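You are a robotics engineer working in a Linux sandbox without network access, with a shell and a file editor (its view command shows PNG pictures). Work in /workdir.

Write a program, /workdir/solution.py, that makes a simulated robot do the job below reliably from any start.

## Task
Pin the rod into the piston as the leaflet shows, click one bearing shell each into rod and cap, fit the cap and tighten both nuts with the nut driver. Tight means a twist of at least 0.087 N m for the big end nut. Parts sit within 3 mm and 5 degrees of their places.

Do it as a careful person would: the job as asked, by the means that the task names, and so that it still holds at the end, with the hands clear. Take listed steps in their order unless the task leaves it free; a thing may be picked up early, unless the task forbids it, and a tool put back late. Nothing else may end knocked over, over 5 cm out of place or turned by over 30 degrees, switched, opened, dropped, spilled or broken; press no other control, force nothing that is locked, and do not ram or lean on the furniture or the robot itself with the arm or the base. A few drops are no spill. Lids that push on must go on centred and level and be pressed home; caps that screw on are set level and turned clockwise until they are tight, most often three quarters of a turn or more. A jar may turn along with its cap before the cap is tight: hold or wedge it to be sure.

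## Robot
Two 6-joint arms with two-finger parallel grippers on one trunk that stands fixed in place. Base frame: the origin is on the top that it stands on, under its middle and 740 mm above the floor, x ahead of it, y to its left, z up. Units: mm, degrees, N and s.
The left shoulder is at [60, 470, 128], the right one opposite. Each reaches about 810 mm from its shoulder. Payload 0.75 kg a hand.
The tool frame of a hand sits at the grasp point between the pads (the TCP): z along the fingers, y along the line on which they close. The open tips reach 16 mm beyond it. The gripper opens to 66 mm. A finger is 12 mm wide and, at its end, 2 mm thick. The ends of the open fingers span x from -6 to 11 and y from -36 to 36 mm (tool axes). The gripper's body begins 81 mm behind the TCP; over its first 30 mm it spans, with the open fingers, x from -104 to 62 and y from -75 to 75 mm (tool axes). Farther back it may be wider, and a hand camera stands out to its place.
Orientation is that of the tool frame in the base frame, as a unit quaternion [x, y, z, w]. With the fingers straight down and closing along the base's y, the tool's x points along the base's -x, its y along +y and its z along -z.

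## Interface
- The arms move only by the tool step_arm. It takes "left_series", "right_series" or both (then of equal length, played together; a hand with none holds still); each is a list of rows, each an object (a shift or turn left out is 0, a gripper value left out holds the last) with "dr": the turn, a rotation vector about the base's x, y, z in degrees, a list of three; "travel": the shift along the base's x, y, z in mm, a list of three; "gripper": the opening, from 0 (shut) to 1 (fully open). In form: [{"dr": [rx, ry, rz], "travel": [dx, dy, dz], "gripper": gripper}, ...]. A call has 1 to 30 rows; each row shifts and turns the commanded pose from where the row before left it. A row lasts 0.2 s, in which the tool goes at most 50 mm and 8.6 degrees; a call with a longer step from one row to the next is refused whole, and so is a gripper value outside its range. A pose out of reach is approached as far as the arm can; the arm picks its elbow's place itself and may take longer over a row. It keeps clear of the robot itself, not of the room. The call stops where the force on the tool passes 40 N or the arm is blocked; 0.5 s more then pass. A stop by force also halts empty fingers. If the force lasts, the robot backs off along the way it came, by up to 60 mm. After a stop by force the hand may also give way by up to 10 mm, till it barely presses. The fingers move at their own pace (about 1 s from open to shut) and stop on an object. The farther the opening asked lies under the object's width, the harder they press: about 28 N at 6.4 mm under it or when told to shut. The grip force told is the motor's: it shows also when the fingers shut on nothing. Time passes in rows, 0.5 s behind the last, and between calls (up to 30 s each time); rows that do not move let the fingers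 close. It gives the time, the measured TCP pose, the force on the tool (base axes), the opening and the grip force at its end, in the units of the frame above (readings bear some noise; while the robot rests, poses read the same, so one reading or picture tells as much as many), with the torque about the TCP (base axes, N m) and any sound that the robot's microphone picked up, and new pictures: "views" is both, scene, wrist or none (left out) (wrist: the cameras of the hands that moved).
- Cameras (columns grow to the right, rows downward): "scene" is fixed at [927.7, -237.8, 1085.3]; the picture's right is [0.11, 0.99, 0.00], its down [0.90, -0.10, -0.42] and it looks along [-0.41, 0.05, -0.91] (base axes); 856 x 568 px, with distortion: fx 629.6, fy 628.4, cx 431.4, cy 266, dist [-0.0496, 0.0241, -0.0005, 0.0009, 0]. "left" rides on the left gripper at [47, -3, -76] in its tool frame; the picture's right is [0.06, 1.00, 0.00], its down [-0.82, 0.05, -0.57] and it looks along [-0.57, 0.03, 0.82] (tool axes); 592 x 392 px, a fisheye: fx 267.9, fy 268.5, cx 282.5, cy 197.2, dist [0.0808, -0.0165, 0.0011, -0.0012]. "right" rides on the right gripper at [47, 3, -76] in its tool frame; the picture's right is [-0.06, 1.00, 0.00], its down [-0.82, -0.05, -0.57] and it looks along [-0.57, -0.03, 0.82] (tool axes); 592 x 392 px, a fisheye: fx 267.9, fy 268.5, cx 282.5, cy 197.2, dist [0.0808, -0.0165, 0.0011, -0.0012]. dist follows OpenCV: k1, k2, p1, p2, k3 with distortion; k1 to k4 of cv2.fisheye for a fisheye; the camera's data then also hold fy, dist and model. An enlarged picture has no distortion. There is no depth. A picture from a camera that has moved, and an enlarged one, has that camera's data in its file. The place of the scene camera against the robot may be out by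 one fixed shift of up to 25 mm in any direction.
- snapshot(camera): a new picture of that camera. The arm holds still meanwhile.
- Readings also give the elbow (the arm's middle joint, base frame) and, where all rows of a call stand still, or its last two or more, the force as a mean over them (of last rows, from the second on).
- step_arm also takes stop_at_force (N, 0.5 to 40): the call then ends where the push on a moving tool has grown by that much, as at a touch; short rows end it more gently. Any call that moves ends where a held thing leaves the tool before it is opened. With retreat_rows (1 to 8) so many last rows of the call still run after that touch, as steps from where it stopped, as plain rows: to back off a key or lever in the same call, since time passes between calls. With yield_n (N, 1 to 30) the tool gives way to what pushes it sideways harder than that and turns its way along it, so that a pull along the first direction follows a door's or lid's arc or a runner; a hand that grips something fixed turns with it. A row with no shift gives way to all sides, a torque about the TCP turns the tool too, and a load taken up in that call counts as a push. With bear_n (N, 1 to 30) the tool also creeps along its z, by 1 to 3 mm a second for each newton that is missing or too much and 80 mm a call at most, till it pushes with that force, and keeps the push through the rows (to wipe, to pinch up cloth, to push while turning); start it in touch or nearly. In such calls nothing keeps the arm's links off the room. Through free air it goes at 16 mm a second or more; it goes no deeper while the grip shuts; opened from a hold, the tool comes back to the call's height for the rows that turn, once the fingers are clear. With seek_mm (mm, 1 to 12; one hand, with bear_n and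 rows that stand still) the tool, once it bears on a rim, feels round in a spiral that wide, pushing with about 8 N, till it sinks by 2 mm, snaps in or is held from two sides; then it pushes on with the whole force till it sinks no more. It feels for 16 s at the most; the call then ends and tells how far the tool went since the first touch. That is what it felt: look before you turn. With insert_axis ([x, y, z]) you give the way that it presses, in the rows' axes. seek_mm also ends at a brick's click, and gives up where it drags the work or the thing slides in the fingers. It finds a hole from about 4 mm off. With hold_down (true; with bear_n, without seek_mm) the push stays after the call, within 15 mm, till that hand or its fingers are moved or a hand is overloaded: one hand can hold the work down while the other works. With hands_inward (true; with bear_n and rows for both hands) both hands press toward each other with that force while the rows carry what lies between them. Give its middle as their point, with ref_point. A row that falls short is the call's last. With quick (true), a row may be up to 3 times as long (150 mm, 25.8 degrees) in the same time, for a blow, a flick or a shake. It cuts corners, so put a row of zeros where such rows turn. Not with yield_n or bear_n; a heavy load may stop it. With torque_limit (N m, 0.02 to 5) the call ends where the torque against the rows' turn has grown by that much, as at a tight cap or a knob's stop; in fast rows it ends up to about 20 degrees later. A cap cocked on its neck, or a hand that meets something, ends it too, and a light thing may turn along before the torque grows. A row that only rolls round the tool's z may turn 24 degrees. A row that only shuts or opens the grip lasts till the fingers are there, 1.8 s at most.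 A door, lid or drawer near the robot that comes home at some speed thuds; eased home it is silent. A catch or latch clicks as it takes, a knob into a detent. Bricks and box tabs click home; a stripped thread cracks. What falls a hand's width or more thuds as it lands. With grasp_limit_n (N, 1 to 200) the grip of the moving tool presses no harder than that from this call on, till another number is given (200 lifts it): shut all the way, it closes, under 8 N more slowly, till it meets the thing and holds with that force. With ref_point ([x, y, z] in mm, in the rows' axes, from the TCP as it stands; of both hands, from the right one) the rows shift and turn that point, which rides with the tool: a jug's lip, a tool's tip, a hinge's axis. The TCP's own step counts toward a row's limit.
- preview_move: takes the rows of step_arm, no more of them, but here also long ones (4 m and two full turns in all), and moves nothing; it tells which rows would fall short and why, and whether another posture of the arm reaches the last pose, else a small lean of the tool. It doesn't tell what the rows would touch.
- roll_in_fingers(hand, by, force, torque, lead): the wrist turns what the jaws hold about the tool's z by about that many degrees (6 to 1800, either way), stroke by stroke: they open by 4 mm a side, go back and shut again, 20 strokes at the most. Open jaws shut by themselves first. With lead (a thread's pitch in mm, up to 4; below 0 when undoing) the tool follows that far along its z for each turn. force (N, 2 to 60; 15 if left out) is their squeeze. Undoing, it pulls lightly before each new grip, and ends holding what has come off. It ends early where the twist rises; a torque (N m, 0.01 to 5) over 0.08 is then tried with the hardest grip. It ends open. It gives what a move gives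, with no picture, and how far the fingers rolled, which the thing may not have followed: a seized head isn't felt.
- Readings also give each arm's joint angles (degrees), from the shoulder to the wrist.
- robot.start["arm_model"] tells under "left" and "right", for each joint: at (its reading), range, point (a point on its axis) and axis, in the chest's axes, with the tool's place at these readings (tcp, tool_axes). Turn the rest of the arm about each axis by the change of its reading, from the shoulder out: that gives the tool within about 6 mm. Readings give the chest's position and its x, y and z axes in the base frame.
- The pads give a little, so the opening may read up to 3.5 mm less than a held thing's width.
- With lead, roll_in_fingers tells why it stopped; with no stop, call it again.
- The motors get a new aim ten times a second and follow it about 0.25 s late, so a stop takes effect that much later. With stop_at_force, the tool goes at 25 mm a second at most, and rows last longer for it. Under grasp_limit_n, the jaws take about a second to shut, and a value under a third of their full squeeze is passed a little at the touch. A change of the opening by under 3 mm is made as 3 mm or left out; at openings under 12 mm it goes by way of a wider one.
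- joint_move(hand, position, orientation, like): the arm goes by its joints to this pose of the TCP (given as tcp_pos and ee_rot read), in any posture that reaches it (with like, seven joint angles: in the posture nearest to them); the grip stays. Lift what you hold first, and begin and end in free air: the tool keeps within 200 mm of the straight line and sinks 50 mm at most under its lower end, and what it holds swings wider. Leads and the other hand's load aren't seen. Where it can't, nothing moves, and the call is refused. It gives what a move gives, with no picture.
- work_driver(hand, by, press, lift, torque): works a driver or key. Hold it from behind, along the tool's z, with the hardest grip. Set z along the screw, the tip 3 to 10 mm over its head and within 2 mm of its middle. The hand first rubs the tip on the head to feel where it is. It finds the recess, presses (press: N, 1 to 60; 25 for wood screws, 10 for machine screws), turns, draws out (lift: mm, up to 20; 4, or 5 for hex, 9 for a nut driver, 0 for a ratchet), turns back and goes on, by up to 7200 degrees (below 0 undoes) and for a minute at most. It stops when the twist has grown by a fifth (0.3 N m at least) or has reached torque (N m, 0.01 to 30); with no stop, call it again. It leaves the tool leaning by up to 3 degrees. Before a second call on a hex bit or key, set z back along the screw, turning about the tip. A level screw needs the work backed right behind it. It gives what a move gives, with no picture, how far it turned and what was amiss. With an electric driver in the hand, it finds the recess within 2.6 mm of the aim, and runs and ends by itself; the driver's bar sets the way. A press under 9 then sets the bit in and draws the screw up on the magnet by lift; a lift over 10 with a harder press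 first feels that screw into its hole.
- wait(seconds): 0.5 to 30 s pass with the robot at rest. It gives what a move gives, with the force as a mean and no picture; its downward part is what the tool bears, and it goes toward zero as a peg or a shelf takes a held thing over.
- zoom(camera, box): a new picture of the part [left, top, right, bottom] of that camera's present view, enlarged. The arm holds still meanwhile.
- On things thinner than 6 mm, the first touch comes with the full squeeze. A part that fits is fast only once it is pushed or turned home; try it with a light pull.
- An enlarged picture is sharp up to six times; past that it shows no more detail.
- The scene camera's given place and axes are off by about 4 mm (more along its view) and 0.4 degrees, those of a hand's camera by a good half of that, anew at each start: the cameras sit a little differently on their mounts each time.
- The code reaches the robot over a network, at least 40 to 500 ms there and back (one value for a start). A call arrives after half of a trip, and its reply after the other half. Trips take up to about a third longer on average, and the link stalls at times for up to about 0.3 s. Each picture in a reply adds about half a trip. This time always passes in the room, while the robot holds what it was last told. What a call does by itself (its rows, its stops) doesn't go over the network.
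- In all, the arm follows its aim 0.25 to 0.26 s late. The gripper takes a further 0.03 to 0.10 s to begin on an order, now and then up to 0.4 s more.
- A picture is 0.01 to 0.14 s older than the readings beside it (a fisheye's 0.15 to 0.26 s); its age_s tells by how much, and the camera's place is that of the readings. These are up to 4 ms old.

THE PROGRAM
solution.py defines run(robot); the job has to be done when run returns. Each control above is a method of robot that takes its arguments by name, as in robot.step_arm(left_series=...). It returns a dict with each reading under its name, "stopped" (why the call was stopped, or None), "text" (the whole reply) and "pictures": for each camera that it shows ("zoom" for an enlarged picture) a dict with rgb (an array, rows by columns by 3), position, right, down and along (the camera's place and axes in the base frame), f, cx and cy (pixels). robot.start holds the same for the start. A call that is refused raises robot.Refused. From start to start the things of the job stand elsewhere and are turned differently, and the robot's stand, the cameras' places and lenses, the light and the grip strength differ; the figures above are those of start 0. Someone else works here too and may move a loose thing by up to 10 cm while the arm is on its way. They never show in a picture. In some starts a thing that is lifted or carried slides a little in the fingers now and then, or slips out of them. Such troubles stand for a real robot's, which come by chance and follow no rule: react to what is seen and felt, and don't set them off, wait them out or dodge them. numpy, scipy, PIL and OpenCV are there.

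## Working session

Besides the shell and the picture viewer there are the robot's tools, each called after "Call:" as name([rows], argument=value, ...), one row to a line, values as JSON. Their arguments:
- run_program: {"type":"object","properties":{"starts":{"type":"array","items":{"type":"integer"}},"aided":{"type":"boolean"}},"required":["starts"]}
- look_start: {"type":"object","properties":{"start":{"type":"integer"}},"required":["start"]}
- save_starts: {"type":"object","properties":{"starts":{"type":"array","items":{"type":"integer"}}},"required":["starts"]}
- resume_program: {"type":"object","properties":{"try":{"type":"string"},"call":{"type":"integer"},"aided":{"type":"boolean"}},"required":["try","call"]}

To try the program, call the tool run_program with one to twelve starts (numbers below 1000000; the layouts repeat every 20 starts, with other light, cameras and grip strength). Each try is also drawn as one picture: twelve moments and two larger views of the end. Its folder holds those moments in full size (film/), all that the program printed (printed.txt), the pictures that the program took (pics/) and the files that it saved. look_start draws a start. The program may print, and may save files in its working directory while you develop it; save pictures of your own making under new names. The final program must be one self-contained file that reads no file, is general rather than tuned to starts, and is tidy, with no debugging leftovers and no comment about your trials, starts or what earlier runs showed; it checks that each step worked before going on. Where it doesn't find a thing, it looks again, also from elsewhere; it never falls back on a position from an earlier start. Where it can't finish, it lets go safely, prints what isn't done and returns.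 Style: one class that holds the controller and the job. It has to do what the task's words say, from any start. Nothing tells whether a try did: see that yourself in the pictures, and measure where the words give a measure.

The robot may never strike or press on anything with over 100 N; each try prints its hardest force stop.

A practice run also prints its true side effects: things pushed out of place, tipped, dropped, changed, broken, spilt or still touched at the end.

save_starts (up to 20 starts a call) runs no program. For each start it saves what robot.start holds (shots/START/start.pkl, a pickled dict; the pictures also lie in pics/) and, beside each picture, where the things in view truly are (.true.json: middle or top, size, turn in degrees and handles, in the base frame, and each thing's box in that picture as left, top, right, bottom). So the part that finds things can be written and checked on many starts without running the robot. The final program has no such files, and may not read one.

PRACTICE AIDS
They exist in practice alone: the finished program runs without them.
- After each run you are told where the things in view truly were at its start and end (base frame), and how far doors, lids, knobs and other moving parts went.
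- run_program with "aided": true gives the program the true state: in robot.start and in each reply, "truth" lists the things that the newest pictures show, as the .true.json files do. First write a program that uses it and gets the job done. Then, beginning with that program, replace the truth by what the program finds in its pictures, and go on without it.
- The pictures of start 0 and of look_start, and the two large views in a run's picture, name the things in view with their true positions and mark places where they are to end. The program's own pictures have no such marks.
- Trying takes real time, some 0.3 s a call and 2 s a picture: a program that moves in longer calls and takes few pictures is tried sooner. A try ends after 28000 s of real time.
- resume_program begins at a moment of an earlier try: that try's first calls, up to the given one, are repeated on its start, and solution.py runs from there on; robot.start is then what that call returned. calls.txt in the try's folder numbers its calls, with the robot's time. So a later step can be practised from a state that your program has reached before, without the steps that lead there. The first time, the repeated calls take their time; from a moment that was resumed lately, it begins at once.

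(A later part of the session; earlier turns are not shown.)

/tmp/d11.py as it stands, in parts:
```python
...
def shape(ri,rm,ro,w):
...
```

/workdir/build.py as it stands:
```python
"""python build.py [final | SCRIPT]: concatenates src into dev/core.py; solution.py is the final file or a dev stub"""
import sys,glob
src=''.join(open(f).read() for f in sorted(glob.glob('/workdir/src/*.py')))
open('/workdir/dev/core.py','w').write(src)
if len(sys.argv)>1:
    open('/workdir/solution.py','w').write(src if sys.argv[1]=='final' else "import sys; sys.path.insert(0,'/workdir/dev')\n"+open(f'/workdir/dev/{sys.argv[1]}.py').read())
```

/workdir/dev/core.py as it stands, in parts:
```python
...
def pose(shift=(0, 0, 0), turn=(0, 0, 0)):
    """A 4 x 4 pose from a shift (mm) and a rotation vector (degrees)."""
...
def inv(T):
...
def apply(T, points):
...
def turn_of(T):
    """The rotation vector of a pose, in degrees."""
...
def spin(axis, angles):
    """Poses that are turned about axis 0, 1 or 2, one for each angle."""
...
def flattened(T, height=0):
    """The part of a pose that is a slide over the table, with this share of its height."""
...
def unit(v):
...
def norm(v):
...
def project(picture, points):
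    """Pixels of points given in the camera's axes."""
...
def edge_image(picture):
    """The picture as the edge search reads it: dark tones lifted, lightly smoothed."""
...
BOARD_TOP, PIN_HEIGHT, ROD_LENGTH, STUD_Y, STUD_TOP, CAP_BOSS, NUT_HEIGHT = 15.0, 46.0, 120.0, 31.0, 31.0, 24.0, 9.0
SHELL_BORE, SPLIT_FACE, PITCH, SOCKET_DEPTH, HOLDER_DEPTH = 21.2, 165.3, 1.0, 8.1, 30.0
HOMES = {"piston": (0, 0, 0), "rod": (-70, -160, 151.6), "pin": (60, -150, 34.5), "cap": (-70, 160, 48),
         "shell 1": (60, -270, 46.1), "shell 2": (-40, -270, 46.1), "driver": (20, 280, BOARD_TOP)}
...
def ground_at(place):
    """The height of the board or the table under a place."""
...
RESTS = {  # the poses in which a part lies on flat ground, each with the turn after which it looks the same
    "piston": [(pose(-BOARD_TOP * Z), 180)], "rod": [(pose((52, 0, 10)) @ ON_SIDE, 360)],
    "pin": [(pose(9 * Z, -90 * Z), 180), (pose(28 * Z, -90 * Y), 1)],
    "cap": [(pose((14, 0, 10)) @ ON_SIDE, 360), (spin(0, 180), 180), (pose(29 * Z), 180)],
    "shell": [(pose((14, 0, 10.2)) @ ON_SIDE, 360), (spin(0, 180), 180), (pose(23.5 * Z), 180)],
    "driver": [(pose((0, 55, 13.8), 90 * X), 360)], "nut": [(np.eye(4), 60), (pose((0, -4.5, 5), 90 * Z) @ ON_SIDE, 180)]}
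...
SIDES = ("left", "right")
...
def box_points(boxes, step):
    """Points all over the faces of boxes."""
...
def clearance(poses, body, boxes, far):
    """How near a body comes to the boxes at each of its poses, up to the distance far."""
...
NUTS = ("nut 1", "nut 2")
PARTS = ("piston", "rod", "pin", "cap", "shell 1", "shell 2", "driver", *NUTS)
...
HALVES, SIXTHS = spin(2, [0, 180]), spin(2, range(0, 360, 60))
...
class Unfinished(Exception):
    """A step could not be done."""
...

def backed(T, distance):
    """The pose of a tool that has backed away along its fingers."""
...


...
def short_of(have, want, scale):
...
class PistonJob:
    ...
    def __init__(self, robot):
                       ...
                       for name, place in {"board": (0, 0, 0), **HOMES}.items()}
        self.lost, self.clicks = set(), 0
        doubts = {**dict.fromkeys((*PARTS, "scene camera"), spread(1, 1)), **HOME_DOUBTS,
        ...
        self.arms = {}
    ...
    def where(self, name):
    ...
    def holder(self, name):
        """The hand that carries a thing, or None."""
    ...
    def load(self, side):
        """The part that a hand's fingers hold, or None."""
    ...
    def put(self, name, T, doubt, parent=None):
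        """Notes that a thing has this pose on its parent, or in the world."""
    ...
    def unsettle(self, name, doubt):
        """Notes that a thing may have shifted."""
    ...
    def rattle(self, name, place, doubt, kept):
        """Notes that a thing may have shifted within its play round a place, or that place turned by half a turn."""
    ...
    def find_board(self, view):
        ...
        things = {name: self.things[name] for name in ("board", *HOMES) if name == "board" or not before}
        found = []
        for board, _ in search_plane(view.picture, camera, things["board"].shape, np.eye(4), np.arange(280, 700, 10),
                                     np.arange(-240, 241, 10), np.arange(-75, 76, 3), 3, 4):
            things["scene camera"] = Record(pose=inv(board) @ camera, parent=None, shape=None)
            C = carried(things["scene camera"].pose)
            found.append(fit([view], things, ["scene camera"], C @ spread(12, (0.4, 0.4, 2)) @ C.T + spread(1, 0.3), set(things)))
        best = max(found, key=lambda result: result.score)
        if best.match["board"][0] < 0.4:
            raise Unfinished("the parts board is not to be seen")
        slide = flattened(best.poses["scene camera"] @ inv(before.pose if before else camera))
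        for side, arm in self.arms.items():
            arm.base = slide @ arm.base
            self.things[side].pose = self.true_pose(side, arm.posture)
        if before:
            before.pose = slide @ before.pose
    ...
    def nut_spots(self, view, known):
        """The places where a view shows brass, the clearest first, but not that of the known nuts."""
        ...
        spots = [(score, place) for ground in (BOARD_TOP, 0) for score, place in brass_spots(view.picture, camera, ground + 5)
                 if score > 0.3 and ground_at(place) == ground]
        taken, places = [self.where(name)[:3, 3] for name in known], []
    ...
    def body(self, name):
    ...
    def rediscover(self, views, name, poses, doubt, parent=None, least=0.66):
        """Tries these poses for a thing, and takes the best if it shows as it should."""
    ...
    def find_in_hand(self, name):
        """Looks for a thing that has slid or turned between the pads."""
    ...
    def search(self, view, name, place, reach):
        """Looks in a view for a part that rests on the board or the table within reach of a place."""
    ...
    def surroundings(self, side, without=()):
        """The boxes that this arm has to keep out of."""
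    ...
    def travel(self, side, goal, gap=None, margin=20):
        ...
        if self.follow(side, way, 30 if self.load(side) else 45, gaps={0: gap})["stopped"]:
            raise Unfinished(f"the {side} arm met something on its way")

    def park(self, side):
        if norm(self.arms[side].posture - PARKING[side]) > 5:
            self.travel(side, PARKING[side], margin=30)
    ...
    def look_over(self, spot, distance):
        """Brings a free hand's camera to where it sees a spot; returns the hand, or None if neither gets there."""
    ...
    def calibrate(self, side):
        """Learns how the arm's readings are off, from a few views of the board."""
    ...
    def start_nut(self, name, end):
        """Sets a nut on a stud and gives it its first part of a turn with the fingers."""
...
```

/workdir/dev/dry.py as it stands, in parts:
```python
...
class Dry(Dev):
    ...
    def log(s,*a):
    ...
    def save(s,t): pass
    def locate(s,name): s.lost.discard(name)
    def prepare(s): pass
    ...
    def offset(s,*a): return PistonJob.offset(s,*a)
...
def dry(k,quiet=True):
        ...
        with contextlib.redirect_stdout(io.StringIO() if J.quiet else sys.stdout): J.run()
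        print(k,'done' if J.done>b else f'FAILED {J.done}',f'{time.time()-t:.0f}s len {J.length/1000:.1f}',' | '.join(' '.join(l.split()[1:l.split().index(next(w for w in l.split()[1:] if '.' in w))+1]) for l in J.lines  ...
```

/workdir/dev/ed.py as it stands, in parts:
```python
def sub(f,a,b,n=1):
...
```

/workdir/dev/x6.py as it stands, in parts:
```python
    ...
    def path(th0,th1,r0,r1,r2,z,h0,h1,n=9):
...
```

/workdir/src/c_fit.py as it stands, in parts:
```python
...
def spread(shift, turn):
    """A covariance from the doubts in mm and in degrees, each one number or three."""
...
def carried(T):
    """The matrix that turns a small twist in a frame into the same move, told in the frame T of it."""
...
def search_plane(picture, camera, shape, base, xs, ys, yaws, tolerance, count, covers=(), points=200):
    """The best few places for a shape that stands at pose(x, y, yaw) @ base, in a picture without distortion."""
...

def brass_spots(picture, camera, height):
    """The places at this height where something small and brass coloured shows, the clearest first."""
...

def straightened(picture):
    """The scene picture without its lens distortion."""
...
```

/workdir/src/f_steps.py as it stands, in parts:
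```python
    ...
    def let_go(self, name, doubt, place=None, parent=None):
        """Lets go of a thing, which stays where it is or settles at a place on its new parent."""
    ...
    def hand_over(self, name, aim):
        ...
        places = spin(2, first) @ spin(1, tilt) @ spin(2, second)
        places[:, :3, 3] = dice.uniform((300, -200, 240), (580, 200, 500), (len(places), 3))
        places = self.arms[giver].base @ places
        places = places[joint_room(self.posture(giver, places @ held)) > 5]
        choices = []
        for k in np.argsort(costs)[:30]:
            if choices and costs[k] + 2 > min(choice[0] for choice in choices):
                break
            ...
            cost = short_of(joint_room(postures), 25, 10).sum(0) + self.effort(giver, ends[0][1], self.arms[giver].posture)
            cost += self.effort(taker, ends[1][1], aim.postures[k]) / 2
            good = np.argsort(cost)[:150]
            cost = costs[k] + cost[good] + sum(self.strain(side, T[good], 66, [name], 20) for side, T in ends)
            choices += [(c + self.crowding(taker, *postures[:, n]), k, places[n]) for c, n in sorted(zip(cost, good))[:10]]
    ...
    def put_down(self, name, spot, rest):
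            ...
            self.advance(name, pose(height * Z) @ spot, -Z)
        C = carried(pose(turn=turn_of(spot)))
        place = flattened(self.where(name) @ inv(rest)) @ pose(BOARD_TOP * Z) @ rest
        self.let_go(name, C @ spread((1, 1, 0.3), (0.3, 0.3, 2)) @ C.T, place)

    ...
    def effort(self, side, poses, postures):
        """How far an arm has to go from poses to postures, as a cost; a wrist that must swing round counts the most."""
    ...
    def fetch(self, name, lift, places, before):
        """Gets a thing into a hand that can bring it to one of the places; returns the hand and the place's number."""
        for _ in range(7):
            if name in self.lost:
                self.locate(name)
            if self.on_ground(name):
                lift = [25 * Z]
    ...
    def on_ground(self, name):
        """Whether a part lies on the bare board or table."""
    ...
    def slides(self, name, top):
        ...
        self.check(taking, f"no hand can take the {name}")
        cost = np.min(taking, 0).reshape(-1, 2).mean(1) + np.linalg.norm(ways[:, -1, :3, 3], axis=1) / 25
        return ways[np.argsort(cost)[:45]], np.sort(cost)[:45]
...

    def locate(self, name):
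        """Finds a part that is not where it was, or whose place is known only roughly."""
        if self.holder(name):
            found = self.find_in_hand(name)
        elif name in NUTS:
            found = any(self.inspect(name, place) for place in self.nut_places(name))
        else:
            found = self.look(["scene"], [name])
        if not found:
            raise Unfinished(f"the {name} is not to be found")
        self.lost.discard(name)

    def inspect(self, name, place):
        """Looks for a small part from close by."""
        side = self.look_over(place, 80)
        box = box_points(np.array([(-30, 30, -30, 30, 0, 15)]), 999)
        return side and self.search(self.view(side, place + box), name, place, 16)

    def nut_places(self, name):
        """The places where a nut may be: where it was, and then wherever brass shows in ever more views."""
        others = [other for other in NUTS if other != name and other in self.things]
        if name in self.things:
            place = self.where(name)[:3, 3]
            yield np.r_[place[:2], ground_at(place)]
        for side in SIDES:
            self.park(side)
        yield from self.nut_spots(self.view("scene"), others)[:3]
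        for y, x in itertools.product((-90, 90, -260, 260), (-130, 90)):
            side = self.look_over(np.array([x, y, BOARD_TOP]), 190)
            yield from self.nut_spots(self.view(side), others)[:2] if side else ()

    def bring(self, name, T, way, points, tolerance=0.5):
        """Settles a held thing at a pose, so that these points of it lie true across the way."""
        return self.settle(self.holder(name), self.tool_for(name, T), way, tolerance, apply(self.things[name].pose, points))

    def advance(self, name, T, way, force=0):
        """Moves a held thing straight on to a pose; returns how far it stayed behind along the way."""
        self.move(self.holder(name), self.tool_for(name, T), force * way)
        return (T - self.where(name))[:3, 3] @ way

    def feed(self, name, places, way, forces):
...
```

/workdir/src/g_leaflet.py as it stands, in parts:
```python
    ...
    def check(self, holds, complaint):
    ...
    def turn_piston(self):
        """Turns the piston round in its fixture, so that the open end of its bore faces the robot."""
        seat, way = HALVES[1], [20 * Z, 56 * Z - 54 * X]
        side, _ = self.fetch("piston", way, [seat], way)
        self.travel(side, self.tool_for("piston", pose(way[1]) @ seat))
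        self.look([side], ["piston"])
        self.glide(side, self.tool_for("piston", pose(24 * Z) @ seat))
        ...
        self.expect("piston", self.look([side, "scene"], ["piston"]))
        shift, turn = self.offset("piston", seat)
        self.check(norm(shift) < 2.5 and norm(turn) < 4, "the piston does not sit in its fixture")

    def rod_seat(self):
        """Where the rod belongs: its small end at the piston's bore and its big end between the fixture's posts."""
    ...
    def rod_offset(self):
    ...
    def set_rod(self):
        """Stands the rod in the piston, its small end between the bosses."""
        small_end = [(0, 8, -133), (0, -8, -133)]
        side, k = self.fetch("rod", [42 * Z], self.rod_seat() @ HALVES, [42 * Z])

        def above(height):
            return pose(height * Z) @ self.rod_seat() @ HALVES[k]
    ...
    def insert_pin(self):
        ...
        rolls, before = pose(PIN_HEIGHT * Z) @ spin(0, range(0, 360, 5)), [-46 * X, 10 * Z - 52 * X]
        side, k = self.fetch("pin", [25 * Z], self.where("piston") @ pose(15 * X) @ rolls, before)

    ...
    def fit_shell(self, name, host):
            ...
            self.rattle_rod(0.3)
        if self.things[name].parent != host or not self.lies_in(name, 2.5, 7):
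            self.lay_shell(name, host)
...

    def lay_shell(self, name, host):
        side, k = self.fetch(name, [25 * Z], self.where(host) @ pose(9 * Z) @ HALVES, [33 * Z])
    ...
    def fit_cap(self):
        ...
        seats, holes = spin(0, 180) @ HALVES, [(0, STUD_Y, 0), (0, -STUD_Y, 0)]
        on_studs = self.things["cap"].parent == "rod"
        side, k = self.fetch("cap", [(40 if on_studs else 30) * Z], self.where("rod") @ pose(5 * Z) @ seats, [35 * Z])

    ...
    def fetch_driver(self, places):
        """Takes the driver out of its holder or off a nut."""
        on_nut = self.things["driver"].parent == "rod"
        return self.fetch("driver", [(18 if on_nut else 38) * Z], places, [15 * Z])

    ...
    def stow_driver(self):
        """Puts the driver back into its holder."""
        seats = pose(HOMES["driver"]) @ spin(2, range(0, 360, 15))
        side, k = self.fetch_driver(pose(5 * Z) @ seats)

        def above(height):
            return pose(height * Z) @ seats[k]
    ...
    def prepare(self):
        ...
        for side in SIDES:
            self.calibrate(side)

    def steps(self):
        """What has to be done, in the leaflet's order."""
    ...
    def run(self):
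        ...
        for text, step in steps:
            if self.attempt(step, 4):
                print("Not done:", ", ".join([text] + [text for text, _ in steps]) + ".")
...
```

```bash
cd /workdir; grep -n "def edge_image" -A14 src/a_geometry.py; grep -n "def flattened" -A8 src/a_geometry.py; grep -n "^def \|^class \|^[A-Z, ]* = \|^import\|^from" src/a_geometry.py; sed -n 1,16p src/a_geometry.py; grep -v "^\[[0-9]* t[0-9]*\]       " runs/056_start20/log.txt | tail -22 | cut -c1-220
```

```text
261:def edge_image(picture):
262-    """The picture as the edge search reads it: dark tones lifted, lightly smoothed."""
263-    if "tones" not in picture:
264-        picture["tones"] = cv2.GaussianBlur(16 * np.sqrt(picture["rgb"].astype(np.float32) + 6), (0, 0), 0.7)
265-    return picture["tones"]
266-
267-
268-def edge_candidates(picture, pixels, normals, reach, count=4):
269-    """The strongest edges across each point: their offsets along the normal, and strengths."""
270-    offsets = np.arange(-reach - 2, reach + 3, dtype=np.float32)
271-    along = np.c_[normals[:, 1], -normals[:, 0]]
272-    profile = 0
273-    for side in (-2.0, -1.0, 0.0, 1.0, 2.0):
274-        at = ((pixels + side * along)[:, None] + offsets[None, :, None] * normals[:, None]).astype(np.float32)
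275-        profile = profile + cv2.remap(edge_image(picture), at[..., 0], at[..., 1], cv2.INTER_LINEAR,
60:def flattened(T, height=0):
61-    """The part of a pose that is a slide over the table, with this share of its height."""
62-    out = spin(2, np.degrees(np.arctan2(T[..., 1, 0] - T[..., 0, 1], T[..., 0, 0] + T[..., 1, 1])))
63-    out[..., :3, 3] = T[..., :3, 3] * [1, 1, height]
64-    return out
65-
66-
67-def unit(v):
68-    v = np.asarray(v, float)
1:import functools
2:import itertools
3:from types import SimpleNamespace as Record
5:import cv2
6:import numpy as np
7:from scipy.linalg import block_diag
8:from scipy.ndimage import maximum_filter
9:from scipy.spatial.transform import Rotation
11:X, Y, Z = np.eye(3)
16:def pose(shift=(0, 0, 0), turn=(0, 0, 0)):
24:def frame(origin, x, y, z):
30:def inv(T):
37:def apply(T, points):
41:def turn_of(T):
46:def twist_of(T):
51:def spin(axis, angles):
60:def flattened(T, height=0):
67:def unit(v):
72:def norm(v):
78:def loft(rings, step=1.5, bare=(), crease=24):
106:def edge_points(edges, step, crease, triangles=np.zeros((0, 3, 3)), facing=np.zeros((0, 3))):
116:def lift(outline, axis, height):
121:def prism(outline, axis, low, high, **options):
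125:def rectangle(u0, u1, v0, v1):
129:def block(x0, x1, y0, y1, z0, z1, **options):
133:def arc(radius, start=0, end=360, count=32, centre=(0, 0)):
138:def lathe(profile, axis, centre=(0, 0), count=32, **options):
143:def marking(outline, axis, height, side, step=1.5):
152:def moved(T, shape):
153:    R = T[:3, :3].T
159:def joined(shapes):
163:def trimmed(shape, keep):
171:def camera_pose(picture):
172:    T = frame(picture["position"], picture["right"], picture["down"], picture["along"])
178:def project(picture, points):
196:def rays(picture, pixels):
199:    K = np.array([[picture["f"], 0, picture["cx"]], [0, picture.get("fy", picture["f"]), picture["cy"]], [0, 0, 1]])
206:def hidden(points, solids, slack=0.6):
231:def visible_edges(picture, camera, bodies, spacing=4.0):
254:def edge_pixels(picture, L, shape, index):
261:def edge_image(picture):
268:def edge_candidates(picture, pixels, normals, reach, count=4):
import functools
import itertools
from types import SimpleNamespace as Record

import cv2
import numpy as np
from scipy.linalg import block_diag
from scipy.ndimage import maximum_filter
from scipy.spatial.transform import Rotation

X, Y, Z = np.eye(3)


# ---------------------------------------------------------------- poses

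def pose(shift=(0, 0, 0), turn=(0, 0, 0)):
[796 t1225] travel left tilt 10 head -43 x [-0.85  0.51 -0.17] at [-251.  324.  336.] 0.0s
[798 t1225] look scene ok board:0.95/1296 0.0s
[798 t1225] follow_board [-0.05 -0.67  0.   -0.    0.    0.02]
[800 t1225] look scene FAIL board:0.88/131 driver:0.20/46 0.5s
[802 t1225] look scene ok board:0.95/1295 0.1s
[802 t1225] follow_board [ 0. -0.  0. -0.  0.  0.]
[802 t1225] look scene FAIL board:0.88/131 driver:0.16/36 0.7s
[802 t1225] TROUBLE Unfinished('the driver is not to be found') locate:1804 < fetch:1780 < fetch_driver:2119 < stow_driver:2195 < logged:68
[806 t1231] look scene ok board:0.95/1298 0.1s
[806 t1231] follow_board [ 0. -0.  0. -0.  0. -0.]
[808 t1231] look scene FAIL board:0.88/131 driver:0.21/48 0.7s
[810 t1231] look scene ok board:0.95/1295 0.1s
[810 t1231] follow_board [-0. -0. -0. -0.  0.  0.]
[810 t1231] look scene FAIL board:0.88/131 driver:0.23/53 0.8s
[810 t1231] TROUBLE Unfinished('the driver is not to be found') locate:1804 < fetch:1780 < fetch_driver:2119 < stow_driver:2195 < logged:68
[814 t1238] look scene ok board:0.95/1300 0.1s
[814 t1238] follow_board [ 0. -0. -0. -0.  0.  0.]
[816 t1238] look scene FAIL board:0.88/131 driver:0.20/46 0.8s
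[818 t1238] look scene ok board:0.95/1297 0.1s
[818 t1238] follow_board [-0.  0. -0. -0.  0.  0.]
[818 t1238] look scene FAIL board:0.88/131 driver:0.22/49 0.8s
[818 t1238] TROUBLE Unfinished('the driver is not to be found') locate:1804 < fetch:1780 < fetch_driver:2119 < stow_driver:2195 < logged:68
```

```bash
cd /workdir; grep -v "^\[[0-9]* t[0-9]*\]       " runs/056_start20/log.txt | grep -A16 "=== STEP 12" | cut -c1-200; grep -v "^\[[0-9]* t[0-9]*\]       " runs/056_start25/log.txt | grep -B6 -A3 -m1 "TROUBLE" | cut -c1-200
```

```text
[776 t1197] === STEP 12 putting the driver back
[776 t1197] choose driver ldl 3.3 30.5 30.5 tilt 55 head -48 x [-0.38  0.44 -0.82] at [ -2. -30. 249.] 0.8s
[777 t1201] travel left tilt 54 head -48 x [-0.38  0.44 -0.81] at [-25.  -7. 270.] 0.1s
[778 t1201] look left ok board:0.91/167 driver:0.80/171 0.1s
[780 t1203] look left ok board:0.91/152 driver:0.82/172 0.0s
[785 t1208] settle left 0.49 in 5
[786 t1210] fingers left 0 -> 27.3 force 14.5
[789 t1212] look left ok board:0.94/157 driver:0.85/148 0.1s
[790 t1215] SOUND heard: thud, thud 'thud, thud'
[790 t1215] STOP stopped in row 8 (left hand): the held thing left the tool; the commanded pose is now the measured one
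[790 t1215] TROUBLE Unfinished('the driver slipped out of the fingers') miss_thing:1055 < take_in:1050 < take_in:18 < play:1365 < follow:1403
[793 t1219] fingers left 44 -> 44.2 force 0.1
[796 t1225] travel left tilt 10 head -43 x [-0.85  0.51 -0.17] at [-251.  324.  336.] 0.0s
[798 t1225] look scene ok board:0.95/1296 0.0s
[798 t1225] follow_board [-0.05 -0.67  0.   -0.    0.    0.02]
[800 t1225] look scene FAIL board:0.88/131 driver:0.20/46 0.5s
[802 t1225] look scene ok board:0.95/1295 0.1s
[54 t79] look left ok board:0.61/60 piston:0.77/364 0.4s
[55 t80] settle left 0.33 in 1
[57 t82] settle left 0.23 in 1
[58 t83] fingers left 0 -> 3.9 force 32.7
[62 t85] look left ok board:0.82/80 piston:0.82/297 0.2s
[63 t89] STOP stopped in row 8 (left hand): the held thing left the tool; the commanded pose is now the measured one
[63 t89] TROUBLE Unfinished('the piston slipped out of the fingers') miss_thing:1055 < take_in:1050 < take_in:18 < play:1365 < follow:1403
[66 t91] fingers left 13 -> 12.9 force 0.0
[69 t96] travel left tilt 9 head -23 x [-0.88  0.44 -0.15] at [-200.  376.  337.] 0.0s
[71 t96] look scene ok board:0.92/1227 0.1s
```

```bash
cd /workdir/dev; python - <<'E'
from ed import *
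# ---- ground maps
s=open('/workdir/src/c_fit.py').read()
a=s.index('def brass_spots'); b=s.index('def straightened')
s=s[:a]+'''def from_above(values, picture, camera, height, step):
    """A picture's values on a grid at this height round the board, that grid, and where the picture covers it."""
    grid = np.stack(np.meshgrid(np.arange(-420, 230, step), np.arange(-600, 600, step), [height]), -1)[:, :, 0]
    local = apply(inv(camera), grid)
    pixels = project(picture, local).reshape(*grid.shape[:2], 2).astype(np.float32)
    pixels[unit(local)[..., 2] < 0.5] = -9
    inside = ((pixels > 2) & (pixels < np.array(values.shape[::-1]) - 3)).all(2)
    return cv2.remap(values, pixels, None, cv2.INTER_LINEAR, borderMode=cv2.BORDER_REPLICATE), grid, inside


def peaks_of(score, grid, apart, least):
    peaks = (score == maximum_filter(score, apart)) & (score > least)
    return sorted(zip(score[peaks], grid[peaks]), key=lambda spot: -spot[0])


def brass_spots(picture, camera, height):
    """The places at this height where something small and brass coloured shows, the clearest first."""
    red, green, blue = np.log(picture["rgb"].astype(np.float32) + 10).transpose(2, 0, 1)
    brass = green - blue - 2 * np.maximum(red - green - 0.38, 0) - np.maximum(green - red, 0)
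    flat, grid, inside = from_above(brass, picture, camera, height, 1.5)
    flat = cv2.GaussianBlur(flat, (0, 0), 1.5)
    score = flat - cv2.morphologyEx(flat, cv2.MORPH_OPEN, cv2.getStructuringElement(cv2.MORPH_ELLIPSE, (17, 17)))
    board = (np.abs(grid[..., 0] + 20) < 145) & (np.abs(grid[..., 1]) < 325)
    return peaks_of(np.minimum(score, flat - np.median(flat[board])) * inside, grid, 11, 0.3)


def changed_spots(picture, earlier, camera, known):
    """The places where a picture differs from an earlier one, the clearest first, apart from the known sets of points."""
    now, before = edge_image(picture), edge_image(earlier)
    before = before * np.median(now / before, (0, 1))
    change = np.maximum(now - cv2.dilate(before, np.ones((3, 3))), cv2.erode(before, np.ones((3, 3))) - now).max(2)
    change = np.clip(change / 10 - 0.7, 0, 1).astype(np.float32)
    for points in known:
        cv2.fillConvexPoly(change, cv2.convexHull(project(picture, apply(inv(camera), points)).astype(np.int32)), 0)
    flat, grid, inside = from_above(change, picture, camera, 20, 3)
    return peaks_of(cv2.GaussianBlur(flat * inside, (0, 0), 4), grid, 25, 0.06)


'''+s[b:]
open('/workdir/src/c_fit.py','w').write(s)
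sub('e','''                 if score > 0.3 and ground_at(place) == ground]''','''                 if ground_at(place) == ground]''')
sub('e','''        found = []
        for ground in {ground_at((x, y)) for x in xs[::11] for y in ys[::11]}:
            for rest, period in RESTS[name.split()[0]]:
                size = np.linalg.norm(apply(rest, shape.points)[:, :2], axis=1).max()
                yaws = np.arange(0, period, np.clip(np.degrees(step / size), 3, 10))
                found += [(score, T) for T, score in search_plane(view.picture, camera, shape, pose(ground * Z) @ rest,
                                                                  xs, ys, yaws, tolerance, 4) if ground_at(T[:3, 3]) == ground]

        def doubt(T):
            C = carried(pose(turn=turn_of(T)))
            return C @ spread((step + 0.7, step + 0.7, 0.2), (0.3, 0.3, 5)) @ C.T

        return self.rediscover([view], name, [T for _, T in sorted(found, key=lambda pair: -pair[0])[:8]], doubt, least=0.7)
''','''        last, found = self.where(name) if name in self.things else np.eye(4), []
        for ground in {ground_at((x, y)) for x in xs[::11] for y in ys[::11]}:
            for rest, period in RESTS[name.split()[0]]:
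                size = np.linalg.norm(apply(rest, shape.points)[:, :2], axis=1).max()
                yaws = np.arange(-period / 2, period / 2, np.clip(np.degrees(step / size), 3, 10))
                yaws += turn_of(flattened(last @ inv(rest)))[2]
                found += [(score, T) for T, score in search_plane(view.picture, camera, shape, pose(ground * Z) @ rest, xs, ys, yaws, tolerance, 4)
                          if ground_at(apply(T @ inv(rest), 0 * Z)) == ground]
        poses = [T for _, T in sorted(found, key=lambda pair: -pair[0])[:10]]
        flat, leaning = spread((step + 0.7, step + 0.7, 0.2), (0.3, 0.3, 5)), spread(step + 2, 8)
        return (self.rediscover([view], name, poses, functools.partial(in_world, flat), least=0.7)
                or name not in NUTS and self.rediscover([view], name, poses[:5], functools.partial(in_world, leaning), least=0.74))
''')
sub('e','''def backed(T, distance):''','''def in_world(doubt, T):
    """A doubt that is told in the world's axes, in those of a thing at this pose."""
    C = carried(pose(turn=turn_of(T)))
    return C @ doubt @ C.T


def backed(T, distance):''')
sub('f','''        C = carried(pose(turn=turn_of(spot)))
        place = flattened(self.where(name) @ inv(rest)) @ pose(BOARD_TOP * Z) @ rest
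        self.let_go(name, C @ spread((1, 1, 0.3), (0.3, 0.3, 2)) @ C.T, place)''','''        place = flattened(self.where(name) @ inv(rest)) @ pose(BOARD_TOP * Z) @ rest
        self.let_go(name, in_world(spread((1, 1, 0.3), (0.3, 0.3, 2)), spot), place)''')
s=open('/workdir/src/f_steps.py').read()
a=s.index('    def locate('); b=s.index('    def bring(')
s=s[:a]+'''    def locate(self, name):
        """Finds a part that is not where it was, or whose place is known only roughly."""
        if name not in self.lost:
            return
        if self.holder(name):
            found = self.find_in_hand(name)
        else:
            found = (name in self.things and not self.on_ground(name) and self.look_under(name)
                     or any(self.inspect(name, place) for place in self.likely_places(name)))
        self.check(found, f"the {name} is not to be found")
        self.lost.discard(name)

    def look_under(self, name):
        """Looks for a part where it was last, and in what it may have sunk into from there."""
        last, corners = self.where(name), self.corners(name)
        drops = np.arange(0, min(corners[:, 2].min(), 65), 5)
        corners = np.r_[corners + 12 * Z, corners - (drops[-1] + 10) * Z]
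        side = self.look_over(corners.mean(0), 110)
        views = [self.view(camera, corners) for camera in (side, "scene") if camera]
        return self.rediscover(views, name, [pose(-drop * Z) @ last for drop in drops],
                               functools.partial(in_world, spread((1.5, 1.5, 2.5), 3)), least=0.68)

    def inspect(self, name, place):
        """Looks from close by for a part that lies near a place."""
        distance, reach, size = (80, 16, 30) if name in NUTS else (140, 85, 125)
        place = np.r_[place[:2], ground_at(place)]
        box = place + box_points(np.array([(-size, size, -size, size, 0, size / 2)]), 999)
        cameras = filter(None, (self.look_over(place, distance), name not in NUTS and "scene"))
        return any(self.search(self.view(camera, box), name, place, reach) for camera in cameras)

    def likely_places(self, name):
        """Where a part may lie: under where it was, where the scene camera shows something, and then all over the table."""
        if name in self.things:
            yield self.corners(name).mean(0)
        for side in SIDES:
            self.park(side)
        view, others = self.view("scene"), [other for other in PARTS if other != name and other in self.things]
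        if name in NUTS:
            yield from self.nut_spots(view, set(others) & set(NUTS))[:3]
        else:
            known = [*map(self.corners, others), *self.backdrop.parts]
            yield from [place for _, place in changed_spots(view.picture, self.backdrop.picture, self.where("scene camera"), known)[:4]]
        for y, x in itertools.product((-85, 85, -255, 255, -425, 425), (-40, 120, -200)):
            if name in NUTS:
                side = self.look_over(np.array([x, y, BOARD_TOP]), 190)
                yield from self.nut_spots(self.view(side), set(others) & set(NUTS))[:2] if side else ()
            else:
                yield np.array([x, y, 0])

    def sits(self, name, places, shift, turn):
        """Whether a part that no hand holds lies so near one of these places."""
        self.locate(name)
        offsets = np.array([self.offset(name, T) for T in np.reshape(places, (-1, 4, 4))])
        return not self.holder(name) and (np.linalg.norm(offsets, axis=2) < [shift, turn]).all(1).any()

    def attach(self, name, parent):
        """Notes that a part which has been found by itself sits on another."""
        if self.things[name].parent != parent:
            self.put(name, inv(self.where(parent)) @ self.where(name), spread(0.5, 1), parent)

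'''+s[b:]
open('/workdir/src/f_steps.py','w').write(s)
sub('f','''            if name in self.lost:
                self.locate(name)
''','''            self.locate(name)
''')
sub('f','axis=1) / 25','axis=1) / 15')
sub('f','''        places[:, :3, 3] = dice.uniform((300, -200, 240), (580, 200, 500), (len(places), 3))''','''        places[:, :3, 3] = dice.uniform((300, -200, 140), (580, 200, 480), (len(places), 3))''')
sub('f','''            cost += self.effort(taker, ends[1][1], aim.postures[k]) / 2
            good = np.argsort(cost)[:150]
''','''            cost += self.effort(taker, ends[1][1], aim.postures[k]) / 2 + own
            good = np.argsort(cost)[:150]
''')
sub('f','''        choices = []
        for k in np.argsort(costs)[:30]:''','''        room = clearance(places, self.body(name), self.surroundings(giver, [taker]), 40)
        own, choices = short_of(room, 40, 6) + places[:, 2, 3] / 100 + short_of(places[:, 0, 3], -130, 40), []
        for k in np.argsort(costs)[:30]:''')
sub('f','''costs[k] + 2 > min(choice[0] for choice in choices)''','''costs[k] + 4 > min(choice[0] for choice in choices)''')
# slides during a carry
sub('e','''            raise Unfinished(f"the {side} arm met something on its way")
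''','''            raise Unfinished(f"the {side} arm met something on its way")
        if self.load(side):
            self.unsettle(self.load(side), in_world(spread((0.2, 0.2, 1.2), 0.3), self.where(self.load(side))))
''')
# steps
sub('g','''        seat, way = HALVES[1], [20 * Z, 56 * Z - 54 * X]
''','''        seat, way = HALVES[1], [20 * Z, 56 * Z - 54 * X]
        if self.sits("piston", seat, 2.5, 4):
            return
''')
sub('g','''        shift, turn = self.offset("piston", seat)
        self.check(norm(shift) < 2.5 and norm(turn) < 4, "the piston does not sit in its fixture")''','''        self.check(self.sits("piston", seat, 2.5, 4), "the piston does not sit in its fixture")''')
sub('g','''        small_end = [(0, 8, -133), (0, -8, -133)]
''','''        small_end = [(0, 8, -133), (0, -8, -133)]
        if self.sits("rod", self.rod_seat() @ HALVES, 3, 3) and norm(self.rod_offset()[1:]) < 1.8:
            return
''')
sub('g','''        side, k = self.fetch("pin", [25 * Z]''','''        self.locate("pin")
        shift = self.offset("pin", self.where("piston") @ rolls[0])[0]
        if not self.holder("pin") and norm(shift[1:]) < 2.5 and shift[0] < 48:
            return self.put("pin", pose(shift[0] * X) @ rolls[0], spread((2, 0.1, 0.1), 0.1), "piston")
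        side, k = self.fetch("pin", [25 * Z]''')
s=open('/workdir/src/g_leaflet.py').read()
a=s.index('        if self.things[name].parent != host or not'); b=s.index('    def lay_shell(')
s=s[:a]+'''
        def lies_in(shift, turn):
            return self.sits(name, self.where(host) @ HALVES, shift, turn)

        if not lies_in(2.5, 7):
            self.lay_shell(name, host)
            self.check(lies_in(2.5, 7), f"the {name} lies askew in the {host}")
        self.attach(name, host)
        clicked = self.press_shell(name, host)
        self.check(lies_in(2.5, 4.5) if clicked else lies_in(0.5, 2), f"the {name} does not click into the {host}")
        self.rattle(name, np.eye(4), spread(0.15, 0.3), 0.3)

'''+s[b:]
open('/workdir/src/g_leaflet.py','w').write(s)
sub('g','''        on_studs = self.things["cap"].parent == "rod"
        side, k = self.fetch("cap", [(40 if on_studs else 30) * Z], self''','''        if self.sits("cap", self.where("rod") @ seats, 2, 2):
            return self.attach("cap", "rod")
        side, k = self.fetch("cap", [38 * Z], self''')
sub('g','''        on_nut = self.things["driver"].parent == "rod"
''','''        self.locate("driver")
        on_nut = self.where("driver")[2, 3] > SPLIT_FACE
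''')
sub('g','''            self.calibrate(side)
''','''            self.calibrate(side)
        self.backdrop = Record(picture=self.view("scene").picture, parts=[self.corners(name) for name in HOMES])
''')
sub('g','''        seats = pose(HOMES["driver"]) @ spin(2, range(0, 360, 15))
''','''        seats = pose(HOMES["driver"]) @ spin(2, range(0, 360, 15))
        if self.sits("driver", seats, 3, 12):
            return
''')
sub('g','if self.attempt(step, 4):','if self.attempt(step, 6):')
sub('e','''        self.lost, self.clicks = set(), 0''','''        self.lost, self.clicks, self.backdrop = set(), 0, None''')
sub('dev/dry.py',"def locate(s,name): s.lost.discard(name)","def locate(s,name): s.lost.discard(name)")
E
cd ..; python build.py; cd dev;  (python dry.py 1-12 0,2,4,6,8,10,12,14,16,18 > /tmp/d1.txt 2>&1 &  python dry.py 1-12 1,3,5,7,9,11,13,15,17,19 > /tmp/d2.txt 2>&1; wait); cat /tmp/d1.txt /tmp/d2.txt | sort -n | sed 's/piston/pi/g; s/shell /s/g; s/driver/dr/g; s/nut /n/g; s/ | /|/g' | cut -c1-520
```

```text
  z=T[:3,2]; return 'tilt %.0f head %.0f'%(np.degrees(np.arccos(-z[2])),np.degrees(np.arctan2(z[1],z[0])))+' x '+str(T[:3,0])+' at '+str(T[:3,3].round(0))
/workdir/dev/dv.py:8: RuntimeWarning: invalid value encountered in arccos
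0 done 18s len 30.0 pi ls 20.9|pi ld 8.9|rod rh 13.2|rod ld 2.7|pin rh 8.4|pin ld 1.6|s2 rd 6.0|s1 rh 7.5|s1 ld 0.5|cap lh 7.5|cap rd 1.0|n2 ld 4.4|n1 ls 15.0|n1 ld 5.1|dr ld 3.7|dr ld 3.9|dr ld 4.4
1 done 29s len 29.6 pi rs 18.9|pi rd 8.9|rod rh 17.1|rod lh 10.1|rod rd 5.1|pin rh 10.3|pin ld 3.6|s2 rd 6.0|s1 rh 7.5|s1 ld 0.5|cap lh 7.5|cap rd 1.0|n2 ld 4.1|n1 ld 5.6|dr ld 3.9|dr ld 3.8|dr ld 4.3
2 done 21s len 29.0 pi rs 18.9|pi rd 8.9|rod rh 12.0|rod ld 1.5|pin rh 8.4|pin ld 1.6|s2 rd 6.0|s1 rh 7.5|s1 ld 0.5|cap lh 7.5|cap rd 1.0|n1 ls 14.2|n1 ld 4.1|n2 ld 5.4|dr ld 3.7|dr ld 3.9|dr ld 4.4
3 done 32s len 29.5 pi rs 18.9|pi rd 8.9|rod rh 19.2|rod lh 12.2|rod rd 7.2|pin rh 10.6|pin ld 3.9|s2 rd 6.0|s1 rh 7.5|s1 ld 0.5|cap lh 7.5|cap rd 1.0|n2 ls 14.2|n2 ld 4.0|n1 ls 15.0|n1 ld 5.1|dr ld 3.7|dr ld 3.9|dr ld 4.4
4 done 20s len 28.5 pi rs 18.9|pi rd 8.9|rod rh 16.0|rod ld 5.5|pin rh 8.4|pin ld 1.6|s2 rd 6.0|s1 rh 7.5|s1 ld 0.5|cap lh 7.5|cap rd 1.0|n1 ld 7.8|n2 ls 15.0|n2 ld 5.2|dr ld 3.7|dr ld 3.9|dr ld 4.4
5 done 32s len 30.4 pi ls 19.0|pi ld 9.0|rod rh 16.0|rod lh 9.0|rod rd 3.6|pin rh 9.2|pin ld 2.4|s2 rd 0.9|s1 rh 7.0|s1 ld 0.4|cap lh 7.0|cap rd 1.0|n2 ls 14.2|n2 ld 4.0|n1 rs 14.3|n1 rd 4.3|dr ld 3.7|dr rd 3.5|dr ld 4.4
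6 done 18s len 27.4 pi ls 20.9|pi ld 9.2|rod rh 12.0|rod ld 1.5|pin rh 8.4|pin ld 1.6|s2 rd 6.0|s1 rh 7.5|s1 ld 0.5|cap lh 7.5|cap rd 1.0|n1 ld 3.9|n2 ld 9.5|dr ld 3.7|dr ld 4.0|dr ld 4.1
7 done 44s len 31.9 pi rs 18.9|pi rd 9.0|rod rh 25.2|rod lh 18.2|rod rd 13.2|pin rh 9.9|pin ld 3.2|s2 rd 6.0|s1 rh 7.5|s1 ld 0.5|cap lh 7.5|cap rd 1.0|n2 ls 14.2|n2 ld 4.1|n1 NONE 0.0|n1 rs 15.1|n1 rd 5.2|dr ld 3.7|dr ld 3.6|dr ld 4.4
8 done 22s len 28.7 pi rs 18.9|pi rd 8.9|rod rh 14.3|rod ld 3.8|pin rh 8.4|pin ld 1.6|s2 rd 6.0|s1 rh 7.5|s1 ld 0.5|cap lh 7.5|cap rd 1.0|n1 ls 14.2|n1 ld 4.2|n2 ls 15.0|n2 ld 5.1|dr ld 3.7|dr ld 3.9|dr ld 4.4
9 done 19s len 29.8 pi ls 19.2|pi ld 7.9|rod rh 12.7|rod ld 2.9|pin rh 8.3|pin ld 1.3|s2 rd 4.7|s1 rh 7.4|s1 ld 0.6|cap lh 7.1|cap rd 1.4|n2 ld 5.1|n1 rs 14.5|n1 rd 4.1|dr ld 3.8|dr rd 3.9|dr ld 5.4
10 done 32s len 33.3 pi ls 21.6|pi ld 9.1|rod rh 14.6|rod lh 7.6|rod rd 2.1|pin rh 9.2|pin ld 3.1|s2 rd 1.2|s1 rh 7.4|s1 ld 0.5|cap lh 7.0|cap rd 0.9|n2 rs 14.3|n2 rd 4.9|n1 rs 14.2|n1 rd 4.4|dr ld 5.1|dr rd 3.3|dr rh 11.5|dr ld 2.7 WARN range right [ 44.46  40.76  24.93  16.99 114.23  69.37]
11 done 33s len 31.0 pi ls 18.8|pi ld 8.5|rod rh 14.0|rod lh 7.0|rod rd 1.3|pin rh 8.0|pin ld 1.3|s2 rd 0.8|s1 rh 7.0|s1 ld 0.5|cap lh 7.0|cap rd 1.2|n2 NONE 0.0|n2 ls 15.7|n2 ld 4.6|n1 ls 14.4|n1 rd 4.1|dr ld 3.9|dr rd 3.2|dr ld 5.7
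12 done 18s len 30.2 pi ls 20.9|pi ld 8.9|rod rh 12.3|rod ld 1.7|pin rh 8.4|pin ld 1.6|s2 rd 6.0|s1 rh 7.5|s1 ld 0.5|cap lh 7.5|cap rd 1.0|n1 ld 4.1|n2 rs 15.1|n2 rd 5.4|dr ld 3.7|dr ld 3.6|dr ld 4.4
13 done 19s len 27.9 pi rs 18.9|pi rd 8.9|rod rh 16.4|rod ld 5.9|pin rh 8.4|pin ld 1.6|s2 rd 6.0|s1 rh 7.5|s1 ld 0.5|cap lh 7.5|cap rd 1.0|n1 ld 4.1|n2 ls 15.0|n2 ld 5.6|dr ld 3.7|dr ld 3.8|dr ld 4.3
14 done 19s len 27.9 pi rs 18.9|pi rd 9.0|rod rh 12.7|rod ld 2.2|pin rh 8.4|pin ld 1.6|s2 rd 6.0|s1 rh 7.5|s1 ld 0.5|cap lh 7.5|cap rd 1.0|n1 ld 7.6|n2 ld 11.0|dr ld 3.7|dr ld 3.8|dr ld 4.3
15 done 35s len 30.7 pi ls 19.0|pi ld 9.1|rod rh 12.5|rod ld 1.2|pin rh 7.9|pin ld 1.2|s2 rd 0.9|s1 rh 7.0|s1 ld 0.4|cap lh 7.0|cap rd 1.3|n1 ls 14.3|n1 ld 3.9|n2 NONE 0.0|n2 rs 16.4|n2 rd 4.1|dr ld 3.7|dr rd 3.5|dr ld 4.4
16 done 57s len 33.5 pi rs 17.7|pi ls 16.2|pi rd 6.8|rod rh 8.1|rod ld 2.6|pin rh 10.8|pin ld 2.7|s2 rh 8.0|s2 ld 1.6|s1 rd 3.9|cap rh 7.1|cap ld 1.5|n2 NONE 0.0|n2 ls 14.9|n2 ld 3.8|n1 NONE 0.0|n1 ld 7.4|dr ld 3.8|dr rd 3.2|dr ld 3.9
17 done 18s len 31.3 pi rs 18.9|pi ld 8.6|rod rh 12.0|rod ld 2.1|pin rh 8.4|pin ld 1.6|s2 rd 6.0|s1 rh 7.5|s1 ld 0.5|cap lh 7.5|cap rd 1.0|n2 ld 4.2|n1 rs 15.4|n1 rd 5.2|dr ld 3.7|dr ld 3.6|dr ld 4.4
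18 done 21s len 28.4 pi rs 18.9|pi rd 9.0|rod rh 11.0|rod ld 1.5|pin rh 8.4|pin ld 1.6|s2 rd 6.0|s1 rh 7.5|s1 ld 0.5|cap lh 7.5|cap rd 1.0|n2 ld 4.0|n1 ls 15.1|n1 ld 5.5|dr ld 3.7|dr ld 3.8|dr ld 4.3
19 done 21s len 30.7 pi ls 20.9|pi ld 8.9|rod rh 12.0|rod ld 2.1|pin rh 8.4|pin ld 1.6|s2 rd 6.0|s1 rh 7.5|s1 ld 0.5|cap lh 7.5|cap rd 1.0|n1 ls 14.4|n1 ld 3.9|n2 ls 15.6|n2 ld 5.0|dr ld 3.7|dr ld 3.9|dr ld 4.4
```

```bash
cd /workdir/dev; cat > /tmp/p16.py <<'E'
import sys; sys.path.insert(0,'/workdir/dev')
from dry import *
import io,contextlib
dice=np.random.default_rng(int(sys.argv[2]) if len(sys.argv)>2 else 0)
STEP={'piston':1,'rod':2,'pin':3,'shell 2':5,'shell 1':6,'cap':7,'nut 1':8,'driver':12}
for name in sys.argv[1].split(','):
  for ri,(rest,_) in enumerate(RESTS[name.split()[0]]):
    for rep in range(4):
        k=int(dice.integers(20)); J=dry(k); a=STEP[name]
        if a>1: J.things['piston'].pose=spin(2,180)
        if a>2: J.things['rod'].pose=pose(166*Z)
        if a>7: J.put('cap',spin(0,180),spread(1,1),'rod')
        while True:
            p=dice.uniform((-160,-250,0),(110,250,0)); T=pose(p+15*Z,(0,0,dice.uniform(0,360)))@rest
            if clearance(T[None],J.body(name),J.surroundings('left',['right','ground',name]),9)[0]>5: break
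        J.put(name,T,spread(1,1)); t=time.time(); res='ok'
        step={1:J.turn_piston,2:J.set_rod,3:J.insert_pin,5:lambda:J.lay_shell(name,'rod'),6:lambda:J.lay_shell(name,'cap'),7:J.fit_cap,8:lambda:J.start_nut(name,1),12:J.stow_driver}[a]
        try: step()
        except Unfinished as e: res='!! '+str(e)
        print(name,'rest',ri,'lay',k,p[:2].round(),'yaw %.0f'%turn_of(T@inv(rest))[2],res,f'{time.time()-t:.0f}s','|'.join(' '.join(l.split()[len(name.split())+1:][:2]) for l in J.lines if l.startswith('choose')),flush=True)
E
(timeout 550 python /tmp/p16.py "piston,rod,pin,driver" > /tmp/d1.txt 2>&1 & timeout 550 python /tmp/p16.py "shell 2,cap,nut 1" > /tmp/d2.txt 2>&1; wait); cat /tmp/d1.txt /tmp/d2.txt | cut -c1-200
```

```text
piston rest 0 lay 17 [-151.  115.] yaw -49 ok 1s ls 16.9|ld 6.6
piston rest 0 lay 12 [-56. 249.] yaw -113 ok 0s ld 6.4
piston rest 0 lay 19 [ 92. -71.] yaw 116 !! no hand can reach the piston 6s NONE 0.0
piston rest 0 lay 13 [-135.   40.] yaw -118 ok 0s rd 6.1
rod rest 0 lay 17 [-152.  110.] yaw -87 ok 0s ld 3.1
rod rest 0 lay 3 [-22. 215.] yaw -57 ok 1s lh 16.4|rd 8.0
rod rest 0 lay 12 [-126. -106.] yaw -161 ok 2s rh 9.4|ld 3.9
rod rest 0 lay 1 [  95. -187.] yaw 21 ok 7s rh 18.1|lh 10.1|rd 4.8
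pin rest 0 lay 9 [ 99. 213.] yaw -50 !! no hand can reach the pin 6s NONE 0.0
pin rest 0 lay 7 [-115.  -52.] yaw -158 ok 3s ld 7.6
pin rest 0 lay 14 [-108.   13.] yaw 32 ok 7s lh 10.3|rd 3.4
pin rest 0 lay 11 [105.  36.] yaw -82 ok 19s NONE 0.0|ld 4.0
pin rest 1 lay 14 [ -1. -90.] yaw -118 !! no hand can take the pin 3s NONE 0.0
pin rest 1 lay 19 [-107.   39.] yaw -14 ok 3s ld 3.0
pin rest 1 lay 1 [-25. 122.] yaw 140 ok 3s ld 3.5
pin rest 1 lay 1 [-143.  113.] yaw 142 ok 3s rd 3.3
driver rest 0 lay 19 [  53. -204.] yaw 71 !! no hand can take the driver 0s NONE 0.0
driver rest 0 lay 17 [-160.  122.] yaw 50 ok 5s lh 15.5|rh 8.5|ld 3.0
driver rest 0 lay 7 [ 62. 241.] yaw 153 !! no hand can take the driver 0s NONE 0.0
driver rest 0 lay 14 [105. 237.] yaw -89 ok 0s ld 2.3
shell 2 rest 0 lay 17 [ -87. -230.] yaw -67 ok 1s rh 7.1|ld 0.6
shell 2 rest 0 lay 12 [86. 53.] yaw -164 ok 6s lh 28.9|rd 1.6
shell 2 rest 0 lay 11 [-79. -39.] yaw 45 ok 1s rh 7.2|ld 0.9
shell 2 rest 0 lay 18 [109. 240.] yaw -126 ok 7s lh 57.7|rd 1.3
shell 2 rest 1 lay 16 [-76.  -7.] yaw -24 ok 2s rh 10.1|ld 1.0
shell 2 rest 1 lay 13 [   8. -208.] yaw -77 ok 1s rh 19.0|ld 0.5
shell 2 rest 1 lay 6 [  77. -221.] yaw 54 ok 1s rh 12.3|ld 0.8
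shell 2 rest 1 lay 4 [-79.  86.] yaw -21 ok 1s lh 7.9|rd 2.4
shell 2 rest 2 lay 0 [-132.   65.] yaw 159 ok 1s rh 7.6|ld 0.7
shell 2 rest 2 lay 7 [98. -0.] yaw -137 !! no hand can reach the shell 2 3s NONE 0.0
shell 2 rest 2 lay 6 [ 96. -20.] yaw 179 !! no hand can reach the shell 2 6s NONE 0.0
shell 2 rest 2 lay 19 [-17. 143.] yaw -96 ok 0s lh 7.9|rd 1.5
cap rest 0 lay 14 [  92. -193.] yaw -26 ok 0s rh 7.3|ld 0.4
cap rest 0 lay 14 [ 101. -243.] yaw -7 ok 5s rh 51.0|ld 0.4
cap rest 0 lay 16 [-120.  236.] yaw -64 ok 4s lh 14.5|rh 7.2|ld 1.1
cap rest 0 lay 19 [-88.  19.] yaw -25 ok 1s rh 9.9|ld 0.9
cap rest 1 lay 13 [-142.  171.] yaw 124 ok 1s lh 7.5|rd 1.1
cap rest 1 lay 0 [-44. 233.] yaw 93 ok 1s lh 7.5|rd 1.1
cap rest 1 lay 5 [-82. -44.] yaw -134 ok 2s rh 7.3|ld 0.5
cap rest 1 lay 4 [ 99. -65.] yaw -146 !! no hand can reach the cap 6s NONE 0.0
cap rest 2 lay 0 [-121.  -47.] yaw 16 ok 1s lh 7.5|rd 1.7
cap rest 2 lay 16 [ 30. 222.] yaw -49 ok 2s rh 7.7|ld 1.6
cap rest 2 lay 8 [ 49. -96.] yaw -49 ok 5s rh 41.4|ld 1.4
cap rest 2 lay 1 [78.  5.] yaw -2 !! no hand can reach the cap 6s NONE 0.0
nut 1 rest 0 lay 14 [-111.  190.] yaw -120 ok 1s ls 14.2|ld 4.3
nut 1 rest 0 lay 6 [ 99. 213.] yaw -50 ok 2s ls 17.1|ld 4.0
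nut 1 rest 0 lay 19 [-122.   85.] yaw 60 ok 0s ld 3.9
nut 1 rest 0 lay 4 [-108.   13.] yaw 32 ok 0s ld 4.6
nut 1 rest 1 lay 10 [  -6. -247.] yaw -8 !! the nut 1 does not come to lie right in a hand 8s rs 39.6|rs 39.6|rs 39.6|rs 39.6|rs 39.6|rs 39.6|rs 39.6
nut 1 rest 1 lay 19 [ -1. -90.] yaw -118 !! the nut 1 does not come to lie right in a hand 20s NONE 0.0|NONE 0.0|rs 41.8|rs 39.6|rs 39.6|rs 39.6|rs 39.6
nut 1 rest 1 lay 11 [-25. 122.] yaw 140 !! the nut 1 does not come to lie right in a hand 8s ls 40.3|ls 39.6|ls 39.6|ls 39.6|ls 39.6|ls 39.6|ls 39.6
nut 1 rest 1 lay 3 [-143.  113.] yaw 142 !! the nut 1 does not come to lie right in a hand 7s ls 39.6|ls 39.6|ls 39.6|ls 39.6|ls 39.6|ls 39.6|ls 39.6
```

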